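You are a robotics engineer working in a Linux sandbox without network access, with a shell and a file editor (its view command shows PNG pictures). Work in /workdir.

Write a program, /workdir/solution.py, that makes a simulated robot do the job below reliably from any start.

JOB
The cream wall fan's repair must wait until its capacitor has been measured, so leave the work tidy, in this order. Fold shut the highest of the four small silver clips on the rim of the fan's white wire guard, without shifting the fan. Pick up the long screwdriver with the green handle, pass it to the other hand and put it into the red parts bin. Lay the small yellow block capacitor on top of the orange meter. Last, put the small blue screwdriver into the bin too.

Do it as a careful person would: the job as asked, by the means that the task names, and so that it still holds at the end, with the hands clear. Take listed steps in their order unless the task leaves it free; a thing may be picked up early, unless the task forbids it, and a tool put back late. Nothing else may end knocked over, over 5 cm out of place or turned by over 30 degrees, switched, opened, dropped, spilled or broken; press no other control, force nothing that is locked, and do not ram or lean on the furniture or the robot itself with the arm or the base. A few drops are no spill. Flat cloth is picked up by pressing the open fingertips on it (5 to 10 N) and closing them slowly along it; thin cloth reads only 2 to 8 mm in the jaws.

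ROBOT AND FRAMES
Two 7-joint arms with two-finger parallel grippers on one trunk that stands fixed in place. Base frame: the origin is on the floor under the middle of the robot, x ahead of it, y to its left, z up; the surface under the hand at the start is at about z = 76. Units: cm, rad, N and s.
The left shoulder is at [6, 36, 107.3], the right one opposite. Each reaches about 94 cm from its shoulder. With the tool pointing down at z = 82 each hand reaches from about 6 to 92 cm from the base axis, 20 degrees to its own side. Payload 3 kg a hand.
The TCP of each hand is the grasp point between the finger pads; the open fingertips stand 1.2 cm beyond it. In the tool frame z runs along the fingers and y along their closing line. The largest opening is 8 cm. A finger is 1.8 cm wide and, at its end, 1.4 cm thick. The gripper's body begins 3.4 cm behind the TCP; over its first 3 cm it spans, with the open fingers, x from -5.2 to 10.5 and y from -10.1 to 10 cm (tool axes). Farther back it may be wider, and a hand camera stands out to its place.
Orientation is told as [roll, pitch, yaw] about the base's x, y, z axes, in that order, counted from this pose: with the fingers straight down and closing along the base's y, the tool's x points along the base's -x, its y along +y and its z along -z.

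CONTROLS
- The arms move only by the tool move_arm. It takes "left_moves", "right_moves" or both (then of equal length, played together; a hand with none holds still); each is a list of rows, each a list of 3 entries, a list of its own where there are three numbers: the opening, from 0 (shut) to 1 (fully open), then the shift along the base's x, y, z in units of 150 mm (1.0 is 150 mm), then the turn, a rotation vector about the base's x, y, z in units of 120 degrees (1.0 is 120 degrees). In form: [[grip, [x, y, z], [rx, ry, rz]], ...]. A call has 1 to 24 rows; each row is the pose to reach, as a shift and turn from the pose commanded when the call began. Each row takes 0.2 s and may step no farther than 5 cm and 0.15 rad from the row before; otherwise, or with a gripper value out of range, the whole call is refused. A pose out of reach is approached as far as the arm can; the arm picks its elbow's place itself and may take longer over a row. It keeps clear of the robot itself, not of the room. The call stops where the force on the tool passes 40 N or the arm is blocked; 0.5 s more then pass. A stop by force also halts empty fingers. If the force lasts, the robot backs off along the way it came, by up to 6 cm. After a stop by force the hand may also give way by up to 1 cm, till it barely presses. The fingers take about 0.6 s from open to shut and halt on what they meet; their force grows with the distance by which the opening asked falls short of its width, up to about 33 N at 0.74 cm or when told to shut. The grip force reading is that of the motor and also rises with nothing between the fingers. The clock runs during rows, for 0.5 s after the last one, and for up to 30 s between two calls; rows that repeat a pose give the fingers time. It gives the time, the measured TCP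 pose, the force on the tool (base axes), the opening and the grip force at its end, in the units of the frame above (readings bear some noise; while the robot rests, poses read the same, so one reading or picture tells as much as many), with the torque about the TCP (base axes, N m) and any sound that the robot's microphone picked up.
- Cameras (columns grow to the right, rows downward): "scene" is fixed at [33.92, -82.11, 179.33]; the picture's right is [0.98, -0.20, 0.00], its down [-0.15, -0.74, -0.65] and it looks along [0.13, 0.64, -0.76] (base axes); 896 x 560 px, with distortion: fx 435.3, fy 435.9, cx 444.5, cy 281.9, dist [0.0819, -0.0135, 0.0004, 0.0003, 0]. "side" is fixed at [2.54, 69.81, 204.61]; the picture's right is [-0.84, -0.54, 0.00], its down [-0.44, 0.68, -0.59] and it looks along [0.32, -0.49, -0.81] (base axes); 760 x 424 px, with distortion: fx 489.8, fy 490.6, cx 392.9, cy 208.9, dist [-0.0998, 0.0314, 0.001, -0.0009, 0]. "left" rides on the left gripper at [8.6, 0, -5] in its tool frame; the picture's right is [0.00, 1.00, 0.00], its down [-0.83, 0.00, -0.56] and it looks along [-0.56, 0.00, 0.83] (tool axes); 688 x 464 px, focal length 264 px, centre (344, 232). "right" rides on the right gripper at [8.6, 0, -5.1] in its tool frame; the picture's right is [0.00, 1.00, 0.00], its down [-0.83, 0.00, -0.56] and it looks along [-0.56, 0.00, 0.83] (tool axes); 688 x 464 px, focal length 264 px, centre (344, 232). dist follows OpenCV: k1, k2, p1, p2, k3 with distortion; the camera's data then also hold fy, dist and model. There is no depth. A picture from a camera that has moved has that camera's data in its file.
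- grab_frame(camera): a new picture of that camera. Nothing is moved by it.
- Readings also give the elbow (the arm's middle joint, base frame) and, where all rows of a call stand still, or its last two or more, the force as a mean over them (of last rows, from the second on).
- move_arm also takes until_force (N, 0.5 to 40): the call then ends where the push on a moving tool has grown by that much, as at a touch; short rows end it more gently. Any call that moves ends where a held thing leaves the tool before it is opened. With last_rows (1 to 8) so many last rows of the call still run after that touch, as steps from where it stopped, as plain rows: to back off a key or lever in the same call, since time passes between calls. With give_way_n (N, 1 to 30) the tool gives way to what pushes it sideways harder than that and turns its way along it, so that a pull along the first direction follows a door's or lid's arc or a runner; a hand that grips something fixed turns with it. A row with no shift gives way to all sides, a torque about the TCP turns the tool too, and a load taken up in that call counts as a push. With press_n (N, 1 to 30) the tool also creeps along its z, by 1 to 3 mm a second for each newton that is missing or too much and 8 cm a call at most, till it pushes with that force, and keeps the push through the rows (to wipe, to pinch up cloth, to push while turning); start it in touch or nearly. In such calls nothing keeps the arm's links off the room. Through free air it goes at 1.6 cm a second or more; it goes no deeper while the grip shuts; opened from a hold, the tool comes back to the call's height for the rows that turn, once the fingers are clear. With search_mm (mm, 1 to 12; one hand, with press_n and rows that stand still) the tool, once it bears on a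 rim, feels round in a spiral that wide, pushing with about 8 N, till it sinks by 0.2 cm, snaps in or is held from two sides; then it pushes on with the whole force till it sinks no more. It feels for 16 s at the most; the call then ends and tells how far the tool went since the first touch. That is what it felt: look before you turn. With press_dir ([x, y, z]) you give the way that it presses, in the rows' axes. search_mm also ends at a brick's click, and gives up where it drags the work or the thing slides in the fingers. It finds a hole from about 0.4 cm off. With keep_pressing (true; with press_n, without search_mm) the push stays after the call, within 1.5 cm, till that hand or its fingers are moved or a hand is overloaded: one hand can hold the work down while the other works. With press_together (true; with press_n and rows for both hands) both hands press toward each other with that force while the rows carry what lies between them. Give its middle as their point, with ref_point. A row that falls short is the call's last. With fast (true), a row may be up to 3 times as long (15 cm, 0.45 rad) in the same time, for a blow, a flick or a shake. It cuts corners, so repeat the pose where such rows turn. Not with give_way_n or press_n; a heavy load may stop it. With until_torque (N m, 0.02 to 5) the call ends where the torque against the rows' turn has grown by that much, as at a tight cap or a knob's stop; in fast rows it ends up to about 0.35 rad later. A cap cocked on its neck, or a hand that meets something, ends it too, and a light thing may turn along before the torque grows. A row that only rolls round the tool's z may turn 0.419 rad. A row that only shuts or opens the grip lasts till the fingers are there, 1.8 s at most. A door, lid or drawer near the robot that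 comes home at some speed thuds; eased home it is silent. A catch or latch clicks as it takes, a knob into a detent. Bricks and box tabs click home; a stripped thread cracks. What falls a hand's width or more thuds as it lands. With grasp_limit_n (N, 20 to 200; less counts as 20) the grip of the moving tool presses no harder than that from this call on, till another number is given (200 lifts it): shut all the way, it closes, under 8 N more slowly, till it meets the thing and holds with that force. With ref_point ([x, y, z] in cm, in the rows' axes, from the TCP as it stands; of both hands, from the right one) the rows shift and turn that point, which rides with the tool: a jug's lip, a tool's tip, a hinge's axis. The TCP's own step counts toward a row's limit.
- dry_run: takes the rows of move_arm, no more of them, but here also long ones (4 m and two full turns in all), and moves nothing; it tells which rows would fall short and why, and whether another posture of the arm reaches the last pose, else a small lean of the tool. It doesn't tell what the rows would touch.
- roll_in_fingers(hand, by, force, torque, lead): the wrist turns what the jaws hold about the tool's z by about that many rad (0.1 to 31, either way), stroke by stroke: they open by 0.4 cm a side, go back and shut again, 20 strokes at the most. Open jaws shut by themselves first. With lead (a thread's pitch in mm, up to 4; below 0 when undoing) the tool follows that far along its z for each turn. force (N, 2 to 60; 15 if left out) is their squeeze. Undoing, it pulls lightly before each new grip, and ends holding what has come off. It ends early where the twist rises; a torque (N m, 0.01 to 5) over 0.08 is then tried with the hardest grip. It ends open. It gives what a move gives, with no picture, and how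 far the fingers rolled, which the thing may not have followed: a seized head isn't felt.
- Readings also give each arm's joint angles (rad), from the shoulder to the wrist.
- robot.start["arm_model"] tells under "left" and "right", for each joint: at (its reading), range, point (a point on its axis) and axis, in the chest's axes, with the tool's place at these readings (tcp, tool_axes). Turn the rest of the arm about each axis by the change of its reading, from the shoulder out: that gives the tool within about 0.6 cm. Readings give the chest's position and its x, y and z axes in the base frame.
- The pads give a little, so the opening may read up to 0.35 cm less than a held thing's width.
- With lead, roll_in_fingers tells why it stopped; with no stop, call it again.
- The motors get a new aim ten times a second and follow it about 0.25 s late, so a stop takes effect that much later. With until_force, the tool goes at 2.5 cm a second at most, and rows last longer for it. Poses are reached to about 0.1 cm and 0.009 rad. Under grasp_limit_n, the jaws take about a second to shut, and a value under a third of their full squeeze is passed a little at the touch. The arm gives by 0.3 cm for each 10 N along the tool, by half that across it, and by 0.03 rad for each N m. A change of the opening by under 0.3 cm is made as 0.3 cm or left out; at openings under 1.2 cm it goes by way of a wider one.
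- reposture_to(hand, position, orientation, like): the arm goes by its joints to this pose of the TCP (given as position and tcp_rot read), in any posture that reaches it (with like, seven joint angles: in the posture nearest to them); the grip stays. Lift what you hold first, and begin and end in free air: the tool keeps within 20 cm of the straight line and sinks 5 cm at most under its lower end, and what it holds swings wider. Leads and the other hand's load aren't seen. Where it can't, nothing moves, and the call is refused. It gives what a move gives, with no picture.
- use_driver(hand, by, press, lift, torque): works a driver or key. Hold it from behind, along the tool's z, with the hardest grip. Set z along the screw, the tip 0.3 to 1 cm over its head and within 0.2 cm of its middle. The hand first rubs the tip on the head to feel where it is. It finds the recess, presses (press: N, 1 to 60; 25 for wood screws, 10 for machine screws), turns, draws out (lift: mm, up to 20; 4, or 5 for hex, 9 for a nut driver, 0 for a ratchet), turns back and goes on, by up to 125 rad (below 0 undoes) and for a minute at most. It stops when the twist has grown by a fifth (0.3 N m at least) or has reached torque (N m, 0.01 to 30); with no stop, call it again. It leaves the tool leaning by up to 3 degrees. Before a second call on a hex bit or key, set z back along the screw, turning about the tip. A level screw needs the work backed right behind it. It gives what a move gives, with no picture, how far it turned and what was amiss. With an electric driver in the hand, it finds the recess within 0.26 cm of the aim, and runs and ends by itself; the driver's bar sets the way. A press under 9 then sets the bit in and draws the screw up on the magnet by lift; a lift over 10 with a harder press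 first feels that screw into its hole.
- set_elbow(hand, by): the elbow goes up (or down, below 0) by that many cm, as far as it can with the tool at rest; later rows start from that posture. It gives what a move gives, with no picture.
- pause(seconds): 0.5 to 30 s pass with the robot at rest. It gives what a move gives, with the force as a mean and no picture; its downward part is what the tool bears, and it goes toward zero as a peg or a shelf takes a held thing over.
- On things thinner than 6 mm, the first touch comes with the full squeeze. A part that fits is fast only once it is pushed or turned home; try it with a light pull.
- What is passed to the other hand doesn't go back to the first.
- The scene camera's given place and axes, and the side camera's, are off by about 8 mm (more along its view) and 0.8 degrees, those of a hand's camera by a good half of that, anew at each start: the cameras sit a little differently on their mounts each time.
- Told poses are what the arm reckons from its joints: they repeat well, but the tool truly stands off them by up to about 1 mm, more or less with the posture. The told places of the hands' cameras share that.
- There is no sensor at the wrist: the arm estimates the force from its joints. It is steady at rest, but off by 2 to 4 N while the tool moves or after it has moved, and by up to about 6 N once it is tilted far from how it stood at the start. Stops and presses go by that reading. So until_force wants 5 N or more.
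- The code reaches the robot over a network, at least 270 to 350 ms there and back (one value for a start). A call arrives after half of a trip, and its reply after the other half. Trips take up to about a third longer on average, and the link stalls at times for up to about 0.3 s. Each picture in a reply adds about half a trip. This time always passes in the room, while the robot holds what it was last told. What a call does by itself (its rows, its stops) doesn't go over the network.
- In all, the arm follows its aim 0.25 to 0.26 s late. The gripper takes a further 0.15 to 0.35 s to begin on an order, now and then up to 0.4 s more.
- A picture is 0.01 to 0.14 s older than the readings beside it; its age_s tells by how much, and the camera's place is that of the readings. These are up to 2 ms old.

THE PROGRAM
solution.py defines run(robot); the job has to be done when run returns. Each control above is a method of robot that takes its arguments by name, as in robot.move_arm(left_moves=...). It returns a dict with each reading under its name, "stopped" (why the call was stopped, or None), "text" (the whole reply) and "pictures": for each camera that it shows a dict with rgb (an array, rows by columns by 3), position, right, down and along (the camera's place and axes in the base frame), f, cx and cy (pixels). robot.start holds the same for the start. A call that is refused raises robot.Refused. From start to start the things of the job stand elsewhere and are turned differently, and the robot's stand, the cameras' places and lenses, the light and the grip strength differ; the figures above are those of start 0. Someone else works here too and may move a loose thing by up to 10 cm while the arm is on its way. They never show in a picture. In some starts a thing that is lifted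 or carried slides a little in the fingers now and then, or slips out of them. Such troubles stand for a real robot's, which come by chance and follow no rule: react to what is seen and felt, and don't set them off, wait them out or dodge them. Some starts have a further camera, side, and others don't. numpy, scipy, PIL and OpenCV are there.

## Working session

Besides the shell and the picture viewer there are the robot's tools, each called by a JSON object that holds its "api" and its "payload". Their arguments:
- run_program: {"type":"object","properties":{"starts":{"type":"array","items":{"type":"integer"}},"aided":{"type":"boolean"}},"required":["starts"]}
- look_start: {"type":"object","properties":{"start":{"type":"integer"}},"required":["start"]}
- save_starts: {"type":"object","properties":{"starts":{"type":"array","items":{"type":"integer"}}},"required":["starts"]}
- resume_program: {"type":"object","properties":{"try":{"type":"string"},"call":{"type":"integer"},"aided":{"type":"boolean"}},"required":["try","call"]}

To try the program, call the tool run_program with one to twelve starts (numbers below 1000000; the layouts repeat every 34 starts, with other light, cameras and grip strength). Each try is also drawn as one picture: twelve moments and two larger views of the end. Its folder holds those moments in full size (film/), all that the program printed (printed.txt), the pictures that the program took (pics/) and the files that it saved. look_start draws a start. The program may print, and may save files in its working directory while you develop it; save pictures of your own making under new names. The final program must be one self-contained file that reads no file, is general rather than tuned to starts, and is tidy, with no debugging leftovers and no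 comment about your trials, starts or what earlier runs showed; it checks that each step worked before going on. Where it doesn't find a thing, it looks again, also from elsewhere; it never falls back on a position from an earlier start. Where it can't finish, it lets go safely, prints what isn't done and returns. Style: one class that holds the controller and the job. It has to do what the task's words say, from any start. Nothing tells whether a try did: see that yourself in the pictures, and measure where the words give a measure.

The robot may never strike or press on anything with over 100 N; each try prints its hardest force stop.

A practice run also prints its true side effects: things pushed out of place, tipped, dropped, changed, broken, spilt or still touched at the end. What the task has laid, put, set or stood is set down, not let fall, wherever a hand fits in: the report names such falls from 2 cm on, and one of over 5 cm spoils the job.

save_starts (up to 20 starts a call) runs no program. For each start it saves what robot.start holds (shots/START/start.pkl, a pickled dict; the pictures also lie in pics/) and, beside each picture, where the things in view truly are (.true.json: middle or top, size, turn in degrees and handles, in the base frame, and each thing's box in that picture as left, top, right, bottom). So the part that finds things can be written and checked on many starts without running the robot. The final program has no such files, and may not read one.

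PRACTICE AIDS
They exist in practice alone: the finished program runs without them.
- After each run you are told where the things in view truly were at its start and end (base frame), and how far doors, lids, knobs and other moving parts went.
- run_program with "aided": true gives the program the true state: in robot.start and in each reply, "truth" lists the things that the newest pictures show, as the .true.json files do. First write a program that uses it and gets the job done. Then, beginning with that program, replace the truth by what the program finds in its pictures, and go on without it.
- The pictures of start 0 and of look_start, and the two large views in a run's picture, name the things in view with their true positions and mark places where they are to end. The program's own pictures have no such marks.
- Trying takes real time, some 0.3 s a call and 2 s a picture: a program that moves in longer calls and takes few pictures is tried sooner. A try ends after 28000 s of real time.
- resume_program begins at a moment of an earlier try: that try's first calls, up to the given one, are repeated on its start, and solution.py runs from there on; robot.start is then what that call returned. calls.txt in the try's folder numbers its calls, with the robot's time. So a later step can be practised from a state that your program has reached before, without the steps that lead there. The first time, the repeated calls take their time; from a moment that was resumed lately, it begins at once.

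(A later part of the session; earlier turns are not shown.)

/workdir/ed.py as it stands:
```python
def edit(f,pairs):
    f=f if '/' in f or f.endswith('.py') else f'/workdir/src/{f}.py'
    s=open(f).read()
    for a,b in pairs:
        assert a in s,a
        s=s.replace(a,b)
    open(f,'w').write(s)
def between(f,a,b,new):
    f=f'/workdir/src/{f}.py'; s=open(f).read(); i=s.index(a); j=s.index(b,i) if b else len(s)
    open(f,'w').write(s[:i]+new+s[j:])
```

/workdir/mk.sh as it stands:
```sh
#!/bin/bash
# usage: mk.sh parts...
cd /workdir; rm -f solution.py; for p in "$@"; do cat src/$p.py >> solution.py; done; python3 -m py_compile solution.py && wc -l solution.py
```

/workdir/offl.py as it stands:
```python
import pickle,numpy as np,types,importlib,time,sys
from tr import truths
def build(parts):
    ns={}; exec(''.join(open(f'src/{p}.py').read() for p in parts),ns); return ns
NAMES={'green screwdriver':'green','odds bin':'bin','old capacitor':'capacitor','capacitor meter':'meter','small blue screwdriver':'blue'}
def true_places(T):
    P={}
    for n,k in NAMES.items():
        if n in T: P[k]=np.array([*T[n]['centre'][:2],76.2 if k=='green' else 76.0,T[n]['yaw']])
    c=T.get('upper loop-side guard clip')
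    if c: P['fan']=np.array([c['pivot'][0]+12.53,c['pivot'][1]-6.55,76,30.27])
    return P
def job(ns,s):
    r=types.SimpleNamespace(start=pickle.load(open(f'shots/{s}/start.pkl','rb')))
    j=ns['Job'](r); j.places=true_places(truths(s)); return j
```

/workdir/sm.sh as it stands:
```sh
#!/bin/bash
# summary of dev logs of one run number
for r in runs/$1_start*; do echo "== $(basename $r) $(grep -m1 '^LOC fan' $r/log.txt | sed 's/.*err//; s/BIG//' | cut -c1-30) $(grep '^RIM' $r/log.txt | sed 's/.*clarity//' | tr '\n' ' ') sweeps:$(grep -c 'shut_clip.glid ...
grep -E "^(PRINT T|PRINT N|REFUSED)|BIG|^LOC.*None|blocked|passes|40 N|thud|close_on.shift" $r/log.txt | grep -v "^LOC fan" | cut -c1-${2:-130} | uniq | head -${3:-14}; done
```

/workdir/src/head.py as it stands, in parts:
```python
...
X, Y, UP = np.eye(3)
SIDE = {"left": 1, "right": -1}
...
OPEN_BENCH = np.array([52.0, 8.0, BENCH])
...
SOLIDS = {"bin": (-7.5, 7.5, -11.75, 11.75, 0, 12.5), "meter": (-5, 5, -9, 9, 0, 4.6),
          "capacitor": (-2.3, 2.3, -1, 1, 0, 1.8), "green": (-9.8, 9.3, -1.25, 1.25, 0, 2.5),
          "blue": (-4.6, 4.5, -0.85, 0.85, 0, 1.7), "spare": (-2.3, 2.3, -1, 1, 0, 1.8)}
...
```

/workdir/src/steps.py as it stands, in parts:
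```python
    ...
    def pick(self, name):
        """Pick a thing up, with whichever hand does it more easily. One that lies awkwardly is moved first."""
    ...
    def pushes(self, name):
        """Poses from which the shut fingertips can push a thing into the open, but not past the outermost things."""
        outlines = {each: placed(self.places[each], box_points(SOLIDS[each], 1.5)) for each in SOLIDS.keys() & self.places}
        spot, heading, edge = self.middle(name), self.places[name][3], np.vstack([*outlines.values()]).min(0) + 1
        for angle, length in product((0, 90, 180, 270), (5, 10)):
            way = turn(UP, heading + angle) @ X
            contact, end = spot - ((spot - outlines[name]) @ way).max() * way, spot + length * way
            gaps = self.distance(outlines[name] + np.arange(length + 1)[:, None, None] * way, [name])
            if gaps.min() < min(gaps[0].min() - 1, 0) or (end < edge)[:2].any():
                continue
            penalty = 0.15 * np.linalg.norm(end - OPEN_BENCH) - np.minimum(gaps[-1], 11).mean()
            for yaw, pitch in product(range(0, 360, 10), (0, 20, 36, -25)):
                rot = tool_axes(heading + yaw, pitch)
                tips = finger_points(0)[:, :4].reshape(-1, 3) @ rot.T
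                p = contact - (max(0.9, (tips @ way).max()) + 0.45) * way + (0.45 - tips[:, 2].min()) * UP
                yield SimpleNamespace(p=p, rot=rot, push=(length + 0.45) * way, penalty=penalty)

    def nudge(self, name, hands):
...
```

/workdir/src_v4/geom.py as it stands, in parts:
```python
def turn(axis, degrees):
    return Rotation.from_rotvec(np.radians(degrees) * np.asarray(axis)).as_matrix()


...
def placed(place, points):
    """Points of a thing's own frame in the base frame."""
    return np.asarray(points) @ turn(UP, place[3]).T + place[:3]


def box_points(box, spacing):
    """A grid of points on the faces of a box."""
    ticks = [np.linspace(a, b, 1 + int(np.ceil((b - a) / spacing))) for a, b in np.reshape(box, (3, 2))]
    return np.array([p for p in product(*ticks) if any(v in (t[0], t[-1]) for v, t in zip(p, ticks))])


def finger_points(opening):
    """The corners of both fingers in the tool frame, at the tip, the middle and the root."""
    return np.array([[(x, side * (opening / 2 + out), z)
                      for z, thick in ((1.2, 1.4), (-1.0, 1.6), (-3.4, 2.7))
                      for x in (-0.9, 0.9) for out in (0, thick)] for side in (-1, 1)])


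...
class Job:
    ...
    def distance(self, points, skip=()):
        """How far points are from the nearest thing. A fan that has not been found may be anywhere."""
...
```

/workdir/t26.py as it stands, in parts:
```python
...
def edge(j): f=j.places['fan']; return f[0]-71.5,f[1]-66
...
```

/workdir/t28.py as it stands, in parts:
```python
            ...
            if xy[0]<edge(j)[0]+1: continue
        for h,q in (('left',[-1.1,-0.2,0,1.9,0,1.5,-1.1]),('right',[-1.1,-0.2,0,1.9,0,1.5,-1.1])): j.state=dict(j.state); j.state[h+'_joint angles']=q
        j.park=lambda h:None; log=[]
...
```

```bash
cd /workdir && python3 - <<'E'
from ed import *
edit('steps',[('''                tips = finger_points(0)[:, :4].reshape(-1, 3) @ rot.T
                p = contact - (max(0.9, (tips @ way).max()) + 0.45) * way + (0.45 - tips[:, 2].min()) * UP
                yield SimpleNamespace(p=p, rot=rot, push=(length + 0.45) * way, penalty=penalty)
''','''                fingers = finger_points(0)[:, :8] @ rot.T
                tip = np.append(fingers[:, :4, :2].mean((0, 1)), fingers[..., 2].min() - 0.45)
                lead = ((fingers - tip) @ way).max() + 0.3
                yield SimpleNamespace(p=contact - tip - lead * way, rot=rot, push=length * way, penalty=penalty)
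'''),('''        outlines = {each: placed(self.places[each], box_points(SOLIDS[each], 1.5)) for each in SOLIDS.keys() & self.places}
''','''        outlines = {each: placed(place, box_points(SOLIDS[each], 1.5))
                    for each, place in self.places.items() if each in SOLIDS}
''')])
E
cat > t39.py <<'E'
from t26 import *
# nudge chains only, blue along the bin's walls
rng=np.random.default_rng(int(sys.argv[1])); c=collections.Counter()
for n in range(int(sys.argv[2])):
    s=int(rng.integers(34)); j=job(ns,s)
    if len(j.places)<6: continue
    del j.places['green'],j.places['blue']; b=j.places['bin']; g=rng.uniform(1,4.5); k=rng.choice([-1,1])
    loc=[k*(7.5+g),rng.uniform(-10,10),0] if rng.random()<.6 else [rng.uniform(-6,6),k*(11.75+g),0]
    xy=placed(b,loc); P=np.array([*xy,b[3]+(90 if abs(loc[0])>7.5 else 0)+rng.choice([0,180])+rng.normal()*5])
    if xy[0]<edge(j)[0]+1 or j.distance(placed(P,box_points(SOLIDS['blue'],1.5))).min()<-0.2: continue
    j.places['blue']=P; log=[]; j.park=lambda h:None
    for h in SIDE: j.state=dict(j.state); j.state[h+'_joint angles']=j.parked[h][0]
    def take(g): log.append('take'); raise StopIteration
    def travel(h,p,R,q):
        push=sys._getframe(1).f_locals['best'].push; log.append(h[0]+str((push@turn(UP,P[3])).round().astype(int)[:2].tolist())); j.places['blue']=j.places['blue']+np.append(0.95*push,0); raise RuntimeError('moved')
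    j.take=take; j.travel=travel
    for k in range(5):
        try: j.pick('blue')
        except StopIteration: break
        except RuntimeError as e:
            if str(e)!='moved': log.append('FAIL'); break
    c[log[-1] if log[-1] in('take','FAIL') else 'loop']+=1
    if log[-1]!='take' or len(log)>2: print(s,P[[0,1,3]].round().astype(int),np.round(loc,1)[:2],'gap %.1f'%g,*log,flush=True)
print(c)
E
export OMP_NUM_THREADS=1 OPENBLAS_NUM_THREADS=1; (timeout 570 python3 t39.py 1 36 > o1.txt 2>&1 &) ; timeout 570 python3 t39.py 2 36 > o2.txt 2>&1; sleep 20; cat o1.txt o2.txt | cut -c1-200
```

```text
15 [ 53 -17  84] [9.9 5. ] gap 2.4 l[-5, 0] FAIL
18 [ 44 -12  86] [-9.1 -7.7] gap 1.6 r[-5, 0] FAIL
17 [27 -5 26] [  1.1 -13. ] gap 1.2 FAIL
11 [ 26   6 200] [10.3  5.1] gap 2.8 r[-10, 0] r[-10, 0] take
16 [ 26 -13   2] [ 4.  12.8] gap 1.0 l[10, 0] FAIL
8 [ 55   6 275] [9.2 6.5] gap 1.7 l[5, 0] FAIL
4 [ 25 -34 175] [ -3.9 -13.9] gap 2.1 FAIL
13 [ 38 -19 -67] [9.4 2.7] gap 1.9 FAIL
21 [ 29 -13 371] [9.7 9.9] gap 2.2 l[10, 0] l[-5, 0] l[10, 0] l[10, 0] take
4 [ 21 -14  85] [-8.8  5.3] gap 1.3 FAIL
23 [  36    5 -156] [ -0.5 -14.1] gap 2.3 l[5, 0] r[-10, 0] l[5, 0] l[5, 0] r[-10, 0]
12 [35 -6  3] [-9.2 -3.7] gap 1.7 FAIL
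4 [ 34  -5 173] [ 3.1 15.5] gap 3.7 r[5, 0] l[5, 0] take
20 [ 50  -4 454] [-10.9  -0.2] gap 3.4 l[10, 0] r[10, 0] take
26 [ 30  -4 187] [-9.  -4.1] gap 1.5 FAIL
27 [ 41 -29 386] [-11.1  -2.2] gap 3.6 r[-5, 0] FAIL
7 [ 18 -19 280] [ 2.3 14.1] gap 2.4 r[10, 0] FAIL
18 [  38   -5 -177] [ -3.6 -14.1] gap 2.4 r[5, 0] l[-10, 0] take
33 [ 38  -1 436] [ 9.8 -2.4] gap 2.3 FAIL
7 [ 17 -20 102] [ 1.6 14.9] gap 3.1 l[-5, 0] FAIL
12 [38 -6  5] [-8.6 -0.5] gap 1.1 FAIL
Counter({'take': 15, 'FAIL': 15, 'loop': 1})
28 [ 58   4 172] [ -4.9 -13.8] gap 2.0 l[5, 0] FAIL
20 [ 29  -6 272] [9.2 3.1] gap 1.7 FAIL
16 [ 39  -8 -84] [-8.9  7.7] gap 1.4 r[-5, 0] FAIL
20 [ 36  11 352] [  4.  -14.3] gap 2.5 r[10, 0] l[-5, 0] r[10, 0] take
3 [ 50 -18 123] [ 9.7 -5.7] gap 2.2 r[10, 0] FAIL
6 [ 34   3 450] [ 9.1 -9.6] gap 1.6 FAIL
12 [ 41  -4 193] [-10.1   2.4] gap 2.6 l[5, 0] l[10, 0] r[-10, 0] l[10, 0] r[-10, 0]
17 [  28   -4 -157] [ -0.6 -13. ] gap 1.2 FAIL
32 [ 25 -27 165] [-10.    2.3] gap 2.5 FAIL
3 [ 30 -23 301] [-10.7  -1.1] gap 3.2 l[5, 0] r[-10, 0] l[5, 0] l[5, 0] r[-10, 0]
18 [  33  -33 -182] [ 2.1 13.1] gap 1.4 FAIL
32 [ 23 -26 345] [-9.4  3.9] gap 1.9 FAIL
24 [ 33 -29 -20] [  2.3 -14.8] gap 3.1 r[-5, 0] FAIL
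30 [ 40  -4 106] [9.  9.2] gap 1.5 l[-5, 0] FAIL
14 [ 44  -6 177] [-10.8   0.4] gap 3.3 l[-5, 0] l[-10, 0] take
3 [ 28  -8 206] [-5.8 13. ] gap 1.2 l[-10, 0] r[5, 0] FAIL
Counter({'take': 17, 'FAIL': 12, 'loop': 2})
```

```bash
cd /workdir && sed -i 's/(0, 20, 36, -25)/(0, 25, 44, 52, -25)/' src/steps.py && export OMP_NUM_THREADS=1 OPENBLAS_NUM_THREADS=1; (timeout 550 python3 t39.py 1 32 > o1.txt 2>&1 &) ; timeout 550 python3 t39.py 2 32 > o2.txt 2>&1; sleep 20; cat o1.txt o2.txt | cut -c1-200
```

```text
18 [ 44 -12  86] [-9.1 -7.7] gap 1.6 r[-5, 0] r[-5, 0] r[-5, 0] r[10, 0] r[-5, 0]
11 [ 26   6 200] [10.3  5.1] gap 2.8 r[-10, 0] r[-10, 0] take
16 [ 26 -13   2] [ 4.  12.8] gap 1.0 l[10, 0] FAIL
4 [ 25 -34 175] [ -3.9 -13.9] gap 2.1 r[5, 0] r[5, 0] FAIL
13 [ 38 -19 -67] [9.4 2.7] gap 1.9 l[5, 0] r[-10, 0] l[5, 0] l[5, 0] r[-10, 0]
21 [ 29 -13 371] [9.7 9.9] gap 2.2 r[10, 0] r[10, 0] take
4 [ 21 -14  85] [-8.8  5.3] gap 1.3 FAIL
12 [35 -6  3] [-9.2 -3.7] gap 1.7 r[10, 0] r[10, 0] take
4 [ 34  -5 173] [ 3.1 15.5] gap 3.7 r[5, 0] l[5, 0] take
20 [ 50  -4 454] [-10.9  -0.2] gap 3.4 l[10, 0] r[10, 0] take
26 [ 30  -4 187] [-9.  -4.1] gap 1.5 r[-10, 0] r[-10, 0] take
7 [ 18 -19 280] [ 2.3 14.1] gap 2.4 r[10, 0] FAIL
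28 [ 58   4 172] [ -4.9 -13.8] gap 2.0 l[5, 0] l[10, 0] take
16 [ 39  -8 -84] [-8.9  7.7] gap 1.4 r[-5, 0] r[-5, 0] l[0, -5] FAIL
20 [ 36  11 352] [  4.  -14.3] gap 2.5 r[10, 0] r[10, 0] take
3 [ 50 -18 123] [ 9.7 -5.7] gap 2.2 r[10, 0] r[10, 0] take
6 [ 34   3 450] [ 9.1 -9.6] gap 1.6 FAIL
32 [ 25 -27 165] [-10.    2.3] gap 2.5 r[5, 0] FAIL
3 [ 30 -23 301] [-10.7  -1.1] gap 3.2 l[5, 0] r[-10, 0] l[5, 0] l[5, 0] r[-10, 0]
18 [  33  -33 -182] [ 2.1 13.1] gap 1.4 r[10, 0] FAIL
32 [ 23 -26 345] [-9.4  3.9] gap 1.9 FAIL
24 [ 33 -29 -20] [  2.3 -14.8] gap 3.1 r[-5, 0] FAIL
14 [ 44  -6 177] [-10.8   0.4] gap 3.3 l[-5, 0] l[-10, 0] take
Counter({'take': 21, 'FAIL': 6, 'loop': 1})
```

```bash
cd /workdir && python3 - <<'E'
from ed import *
edit('steps',[("product((0, 90, 180, 270), (5, 10))","product((0, 90, 180, 270), (5, 10, 22))"),
("penalty = 0.15 * np.linalg.norm(end - OPEN_BENCH) - np.minimum(gaps[-1], 11).mean()","penalty = 0.15 * (length + np.linalg.norm(end - OPEN_BENCH)) - np.minimum(gaps[-1], 11).mean()"),
("push=length * way, penalty=penalty)","push=min(length, 12) * way,\n                                      penalty=penalty)")])
E
export OMP_NUM_THREADS=1 OPENBLAS_NUM_THREADS=1; (timeout 550 python3 t39.py 1 30 > o1.txt 2>&1 &) ; timeout 550 python3 t39.py 2 30 > o2.txt 2>&1; sleep 20; cat o1.txt o2.txt | cut -c1-200 | grep -v take$
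```

```text
18 [ 44 -12  86] [-9.1 -7.7] gap 1.6 r[-5, 0] r[-5, 0] r[-5, 0] r[12, 0] r[-5, 0]
4 [ 25 -34 175] [ -3.9 -13.9] gap 2.1 r[5, 0] r[5, 0] FAIL
13 [ 38 -19 -67] [9.4 2.7] gap 1.9 l[5, 0] r[-5, 0] l[5, 0] r[-5, 0] l[5, 0]
4 [ 21 -14  85] [-8.8  5.3] gap 1.3 FAIL
16 [ 39  -8 -84] [-8.9  7.7] gap 1.4 r[-5, 0] r[-12, 0] l[5, 0] l[0, -5] FAIL
6 [ 34   3 450] [ 9.1 -9.6] gap 1.6 FAIL
32 [ 25 -27 165] [-10.    2.3] gap 2.5 r[5, 0] FAIL
3 [ 30 -23 301] [-10.7  -1.1] gap 3.2 l[5, 0] r[-5, 0] l[5, 0] r[-5, 0] l[5, 0]
18 [  33  -33 -182] [ 2.1 13.1] gap 1.4 r[10, 0] FAIL
32 [ 23 -26 345] [-9.4  3.9] gap 1.9 FAIL
24 [ 33 -29 -20] [  2.3 -14.8] gap 3.1 r[-5, 0] FAIL
Counter({'take': 19, 'FAIL': 6, 'loop': 1})
```

```bash
cd /workdir && python3 - <<'E'
from ed import *
edit('steps',[("gaps.min() < min(gaps[0].min() - 1, 0)","gaps.min() < min(gaps[0].min(), 0) - 0.07 * length")])
E
sed -n '/def pushes/,/def hand_over/p' src/steps.py; ./mk.sh head geom motion cam vis steps dev; awk 'length>120{print FILENAME": "FNR}' src/{head,geom,motion,cam,vis,steps}.py
```

```text
    def pushes(self, name):
        """Poses from which the shut fingertips can push a thing into the open, but not past the outermost things."""
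        outlines = {each: placed(place, box_points(SOLIDS[each], 1.5))
                    for each, place in self.places.items() if each in SOLIDS}
        spot, heading, edge = self.middle(name), self.places[name][3], np.vstack([*outlines.values()]).min(0) + 1
        for angle, length in product((0, 90, 180, 270), (5, 10, 22)):
            way = turn(UP, heading + angle) @ X
            contact, end = spot - ((spot - outlines[name]) @ way).max() * way, spot + length * way
            gaps = self.distance(outlines[name] + np.arange(length + 1)[:, None, None] * way, [name])
            if gaps.min() < min(gaps[0].min(), 0) - 0.07 * length or (end < edge)[:2].any():
                continue
            penalty = 0.15 * (length + np.linalg.norm(end - OPEN_BENCH)) - np.minimum(gaps[-1], 11).mean()
            for yaw, pitch in product(range(0, 360, 10), (0, 25, 44, 52, -25)):
                rot = tool_axes(heading + yaw, pitch)
                fingers = finger_points(0)[:, :8] @ rot.T
                tip = np.append(fingers[:, :4, :2].mean((0, 1)), fingers[..., 2].min() - 0.45)
                lead = ((fingers - tip) @ way).max() + 0.3
                yield SimpleNamespace(p=contact - tip - lead * way, rot=rot, push=min(length, 12) * way,
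                                      penalty=penalty)

    def nudge(self, name, hands):
        """Push a thing that cannot be taken, if possible with one of the hands that are to take it."""
        found, skip = [], [name, "bench", "arm"]
        for hand in SIDE:
            options = list(self.pushes(name))
            with suppress(RuntimeError):
                best = self.choose(hand, options, 0, skip=skip)
                found.append((best.cost + 3 * (hand not in hands), hand, best))
        if not found:
            raise RuntimeError(f"the {name} lies where no hand gets at it")
        _, hand, best = min(found)
        self.park(OTHER[hand])
        self.travel(hand, best.p + HOVER * UP, best.rot, best.q)
        self.grip(hand, 0)
        if not self.glide(hand, best.p, best.rot, step=0.5, until_force=8):
            self.shift(hand, 0.3 * UP)
        self.shift(hand, best.push, step=0.4, until_force=8)
        self.shift(hand, HOVER * UP - 0.1 * best.push)

    def hand_over(self, giver):
1268 solution.py
```

{"api": "run_program", "payload": {"starts": [4,10,15,32,9,24], "aided": true}}

```text
start 4: the program ran to its end; ended at 489 s after 183 calls; force stops 0; side effects: none; picture: runs/033_start4/film.png
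truly, at the start (base frame, cm): upper loop-side guard clip middle [78.3, 32.6, 106.0], turned to 80.0 degrees (shut 0.0, open 80.0); green screwdriver middle [83.2, -20.3, 77.4], turned 11.0 degrees; odds bin middle [29.6, -20.5, 82.2], turned -5.0 degrees; old capacitor middle [42.5, 0.8, 76.9], turned -170.0 degrees; capacitor meter middle [28.6, 10.2, 78.3], turned -9.0 degrees; small blue screwdriver middle [46.6, -20.4, 76.8], turned 15.0 degrees
truly, at the end (base frame, cm): green screwdriver middle [29.4, -20.0, 77.6], turned -95.0 degrees; odds bin middle [29.6, -20.5, 82.2], turned -5.0 degrees; old capacitor middle [29.2, 10.5, 80.5], turned -9.0 degrees; capacitor meter middle [28.6, 10.2, 78.3], turned -9.0 degrees; small blue screwdriver middle [27.0, -22.5, 77.7], turned 1.0 degrees
truly, parts that move: upper loop-side guard clip turns from 0 (shut) to 80 (open) degrees: 80 at the start, 0.1 to 80 on the way, 0.1 at the end; fan head turns from 0 (shut) to 35 (open) degrees: 0.1 at the start, 0.1 to 0.1 on the way, 0.1 at the end; meter test key slides from 0 (shut) to 2 (open) mm: -0 at the start, -0 to -0 on the way, -0 at the end; pliers handle turns from 0 (shut) to 32 (open) degrees: 0.2 at the start, 0.2 to 0.5 on the way, 0.5 at the end; meter needle turns from 0 (shut) to 90 (open) degrees: 0 at the start, 0 to 0 on the way, 0 at the end; fan rotor turns from 0 (shut) to 360 (open) degrees: -0 at the start, -0 to -0 on the way, -0 at the end; fan tilt joint turns from 0 (shut) to 25 (open) degrees: -0 at the start, -0 to -0 on the way, -0 at the end; lower loop-side guard clip turns from 0 (shut) to 80 (open) degrees: 80 at the start, 80 to 80 on the way, 80 at the end
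Trying to lay the capacitor on the meter: the capacitor left the right hand.
Trying to put the blue screwdriver in the bin: the blue left the left hand.
All done.

start 10: the program ran to its end; ended at 417 s after 150 calls; force stops 0; side effects: none; picture: runs/033_start10/film.png
truly, at the start (base frame, cm): upper loop-side guard clip middle [78.3, 27.6, 106.0], turned to 80.0 degrees (shut 0.0, open 80.0); green screwdriver middle [83.2, -25.3, 77.4], turned 11.0 degrees; odds bin middle [31.5, -22.0, 82.2], turned -10.0 degrees; old capacitor middle [25.1, -3.9, 76.9], turned -117.0 degrees; capacitor meter middle [37.0, 16.8, 78.3], turned 14.0 degrees; small blue screwdriver middle [48.8, -33.9, 76.8], turned 87.0 degrees
truly, at the end (base frame, cm): upper loop-side guard clip middle [79.2, 27.9, 106.3], turned to 0.1 degrees (shut 0.0, open 80.0); green screwdriver middle [31.5, -22.0, 77.6], turned -102.0 degrees; odds bin middle [31.5, -22.0, 82.2], turned -10.0 degrees; old capacitor middle [36.5, 17.0, 80.5], turned -164.0 degrees; capacitor meter middle [37.0, 16.8, 78.3], turned 14.0 degrees; small blue screwdriver middle [29.1, -24.0, 77.8], turned -9.0 degrees
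truly, parts that move: upper loop-side guard clip turns from 0 (shut) to 80 (open) degrees: 80 at the start, 0.1 to 80 on the way, 0.1 at the end; fan head turns from 0 (shut) to 35 (open) degrees: 0.1 at the start, 0.1 to 0.1 on the way, 0.1 at the end; pliers handle turns from 0 (shut) to 32 (open) degrees: 0.2 at the start, 0.2 to 0.2 on the way, 0.2 at the end; meter test key slides from 0 (shut) to 2 (open) mm: -0 at the start, -0 to -0 on the way, -0 at the end; meter needle turns from 0 (shut) to 90 (open) degrees: 0 at the start, 0 to 0 on the way, 0 at the end; fan rotor turns from 0 (shut) to 360 (open) degrees: -0 at the start, -0 to -0 on the way, -0 at the end; fan tilt joint turns from 0 (shut) to 25 (open) degrees: -0 at the start, -0 to -0 on the way, -0 at the end; upper neck-side guard clip turns from 0 (shut) to 80 (open) degrees: 80 at the start, 80 to 80 on the way, 80 at the end
All done.

start 15: the program ran to its end; ended at 467 s after 175 calls; force stops 0; side effects: none; picture: runs/033_start15/film.png
truly, at the start (base frame, cm): upper loop-side guard clip middle [78.3, 32.6, 106.0], turned to 80.0 degrees (shut 0.0, open 80.0); green screwdriver middle [83.2, -20.3, 77.4], turned 11.0 degrees; odds bin middle [43.0, -21.0, 82.2], turned -5.0 degrees; old capacitor middle [25.7, 6.2, 76.9], turned -146.0 degrees; capacitor meter middle [30.6, 29.0, 78.3], turned 38.0 degrees; small blue screwdriver middle [29.8, -25.0, 76.8], turned -62.0 degrees
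truly, at the end (base frame, cm): green screwdriver middle [42.9, -21.1, 77.6], turned -97.0 degrees; odds bin middle [43.0, -21.0, 82.2], turned -5.0 degrees; old capacitor middle [30.1, 29.0, 80.5], turned -142.0 degrees; capacitor meter middle [30.6, 29.0, 78.3], turned 38.0 degrees; small blue screwdriver middle [41.0, -23.4, 77.8], turned -1.0 degrees
truly, parts that move: upper loop-side guard clip turns from 0 (shut) to 80 (open) degrees: 80 at the start, 0.1 to 80 on the way, 0.1 at the end; fan head turns from 0 (shut) to 35 (open) degrees: 0.1 at the start, 0.1 to 0.1 on the way, 0.1 at the end; pliers handle turns from 0 (shut) to 32 (open) degrees: 0.2 at the start, 0.2 to 0.2 on the way, 0.2 at the end; meter test key slides from 0 (shut) to 2 (open) mm: -0 at the start, -0 to -0 on the way, -0 at the end; meter needle turns from 0 (shut) to 90 (open) degrees: 0 at the start, 0 to 0 on the way, 0 at the end; fan rotor turns from 0 (shut) to 360 (open) degrees: -0 at the start, -0 to -0 on the way, -0 at the end; fan tilt joint turns from 0 (shut) to 25 (open) degrees: -0 at the start, -0 to -0 on the way, -0 at the end; upper neck-side guard clip turns from 0 (shut) to 80 (open) degrees: 80 at the start, 80 to 80 on the way, 80 at the end
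Trying to put the blue screwdriver in the bin: the blue had to be moved into the open first.
All done.

start 32: the program ran to its end; ended at 414 s after 153 calls; force stops 0; side effects: none; picture: runs/033_start32/film.png
truly, at the start (base frame, cm): upper loop-side guard clip middle [73.3, 27.7, 106.0], turned to 80.0 degrees (shut 0.0, open 80.0); green screwdriver middle [78.2, -25.2, 77.4], turned 11.0 degrees; odds bin middle [30.0, -17.8, 82.2], turned 73.0 degrees; old capacitor middle [35.0, -0.6, 76.9], turned 89.0 degrees; capacitor meter middle [39.9, 39.3, 78.3], turned 102.0 degrees; small blue screwdriver middle [31.6, -39.1, 76.8], turned 134.0 degrees
truly, at the end (base frame, cm): green screwdriver middle [30.0, -18.2, 77.6], turned 164.0 degrees; odds bin middle [30.0, -17.8, 82.2], turned 73.0 degrees; old capacitor middle [39.7, 38.8, 80.5], turned -78.0 degrees; capacitor meter middle [39.9, 39.3, 78.3], turned 102.0 degrees; small blue screwdriver middle [31.5, -20.8, 78.3], turned 82.0 degrees
truly, parts that move: upper loop-side guard clip turns from 0 (shut) to 80 (open) degrees: 80 at the start, 0.1 to 80 on the way, 0.1 at the end; fan head turns from 0 (shut) to 35 (open) degrees: 0.1 at the start, 0.1 to 0.1 on the way, 0.1 at the end; fan rotor turns from 0 (shut) to 360 (open) degrees: -0 at the start, -0.1 to -0 on the way, -0.1 at the end; fan tilt joint turns from 0 (shut) to 25 (open) degrees: -0 at the start, -0 to -0 on the way, -0 at the end; pliers handle turns from 0 (shut) to 32 (open) degrees: 0.2 at the start, 0.2 to 0.2 on the way, 0.2 at the end; meter test key slides from 0 (shut) to 2 (open) mm: -0 at the start, -0 to -0 on the way, -0 at the end; meter needle turns from 0 (shut) to 90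 (open) degrees: 0 at the start, 0 to 0 on the way, 0 at the end; upper neck-side guard clip turns from 0 (shut) to 80 (open) degrees: 80 at the start, 80 to 80 on the way, 80 at the end
All done.

start 9: the program ran to its end; ended at 395 s after 151 calls; force stops 0; side effects: none; picture: runs/033_start9/film.png
truly, at the start (base frame, cm): upper loop-side guard clip middle [83.3, 27.7, 106.0], turned to 80.0 degrees (shut 0.0, open 80.0); green screwdriver middle [88.2, -25.2, 77.4], turned 11.0 degrees; odds bin middle [37.0, -32.2, 82.2], turned 14.0 degrees; old capacitor middle [38.5, -11.8, 76.9], turned -51.0 degrees; capacitor meter middle [49.2, 20.2, 78.3], turned -17.0 degrees; small blue screwdriver middle [53.8, -21.6, 76.8], turned 59.0 degrees
truly, at the end (base frame, cm): green screwdriver middle [37.0, -32.8, 77.6], turned 104.0 degrees; odds bin middle [37.0, -32.2, 82.2], turned 14.0 degrees; old capacitor middle [49.7, 20.4, 80.5], turned -17.0 degrees; capacitor meter middle [49.2, 20.2, 78.3], turned -17.0 degrees; small blue screwdriver middle [35.8, -34.8, 78.4], turned 22.0 degrees
truly, parts that move: upper loop-side guard clip turns from 0 (shut) to 80 (open) degrees: 80 at the start, 0.1 to 80 on the way, 0.1 at the end; meter test key slides from 0 (shut) to 2 (open) mm: -0 at the start, -0 to -0 on the way, -0 at the end; fan head turns from 0 (shut) to 35 (open) degrees: 0.1 at the start, 0.1 to 0.1 on the way, 0.1 at the end; fan rotor turns from 0 (shut) to 360 (open) degrees: -0 at the start, -0 to -0 on the way, -0 at the end; meter needle turns from 0 (shut) to 90 (open) degrees: 0 at the start, 0 to 0 on the way, 0 at the end; fan tilt joint turns from 0 (shut) to 25 (open) degrees: -0 at the start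, -0 to -0 on the way, -0 at the end; upper neck-side guard clip turns from 0 (shut) to 80 (open) degrees: 80 at the start, 80 to 80 on the way, 80 at the end; fan speed knob turns from 0 (shut) to 135 (open) degrees: 0 at the start, 0 to 0 on the way, 0 at the end
All done.

start 24: the program ran to its end; ended at 425 s after 161 calls; force stops 0; side effects: none; picture: runs/033_start24/film.png
truly, at the start (base frame, cm): upper loop-side guard clip middle [78.3, 37.6, 106.0], turned to 80.0 degrees (shut 0.0, open 80.0); green screwdriver middle [83.2, -15.3, 77.4], turned 11.0 degrees; odds bin middle [36.5, -14.4, 82.2], turned -24.0 degrees; old capacitor middle [26.4, 20.6, 76.9], turned 130.0 degrees; capacitor meter middle [42.7, 31.3, 78.3], turned 49.0 degrees; small blue screwdriver middle [29.7, -40.0, 76.8], turned 171.0 degrees
truly, at the end (base frame, cm): green screwdriver middle [36.0, -14.8, 77.6], turned -117.0 degrees; odds bin middle [36.5, -14.4, 82.2], turned -24.0 degrees; old capacitor middle [42.3, 31.4, 80.5], turned -131.0 degrees; capacitor meter middle [42.7, 31.3, 78.3], turned 49.0 degrees; small blue screwdriver middle [33.9, -16.1, 77.8], turned -22.0 degrees
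truly, parts that move: upper loop-side guard clip turns from 0 (shut) to 80 (open) degrees: 80 at the start, 0.1 to 80 on the way, 0.1 at the end; pliers handle turns from 0 (shut) to 32 (open) degrees: 0.2 at the start, 0.2 to 0.2 on the way, 0.2 at the end; meter test key slides from 0 (shut) to 2 (open) mm: -0 at the start, -0 to -0 on the way, -0 at the end; fan head turns from 0 (shut) to 35 (open) degrees: 0.1 at the start, 0.1 to 0.1 on the way, 0.1 at the end; fan rotor turns from 0 (shut) to 360 (open) degrees: -0 at the start, -0 to -0 on the way, -0 at the end; fan tilt joint turns from 0 (shut) to 25 (open) degrees: -0 at the start, -0 to -0 on the way, -0 at the end; meter needle turns from 0 (shut) to 90 (open) degrees: 0 at the start, 0 to 0 on the way, 0 at the end; upper neck-side guard clip turns from 0 (shut) to 80 (open) degrees: 80 at the start, 80 to 80 on the way, 80 at the end
Trying to put the blue screwdriver in the bin: the blue is not between the fingers.
All done.
```

```bash
cd /workdir && ./sm.sh 033 150 6 | grep -v "^==" | grep -v PRINT; ./mk.sh head geom motion cam vis steps && cp solution.py final_v1.py
```

```text
LOC bin [43.0, -21.7, 76.0, 355.8] err [0.04, -0.72, 0.0, 0.81] BIG [(1.06, 43, -22, 356), (1.06, 43, -22, 355), (1.06, 43, -22, 536)]
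STILL bin score 0.76 apart 0.80 err [0.04, -0.72, 0.0, 0.81] BIG
STILL blue score -0.08 apart 7.55 err [-6.39, -5.46, 0.0, 2.55] BIG
1191 solution.py
```

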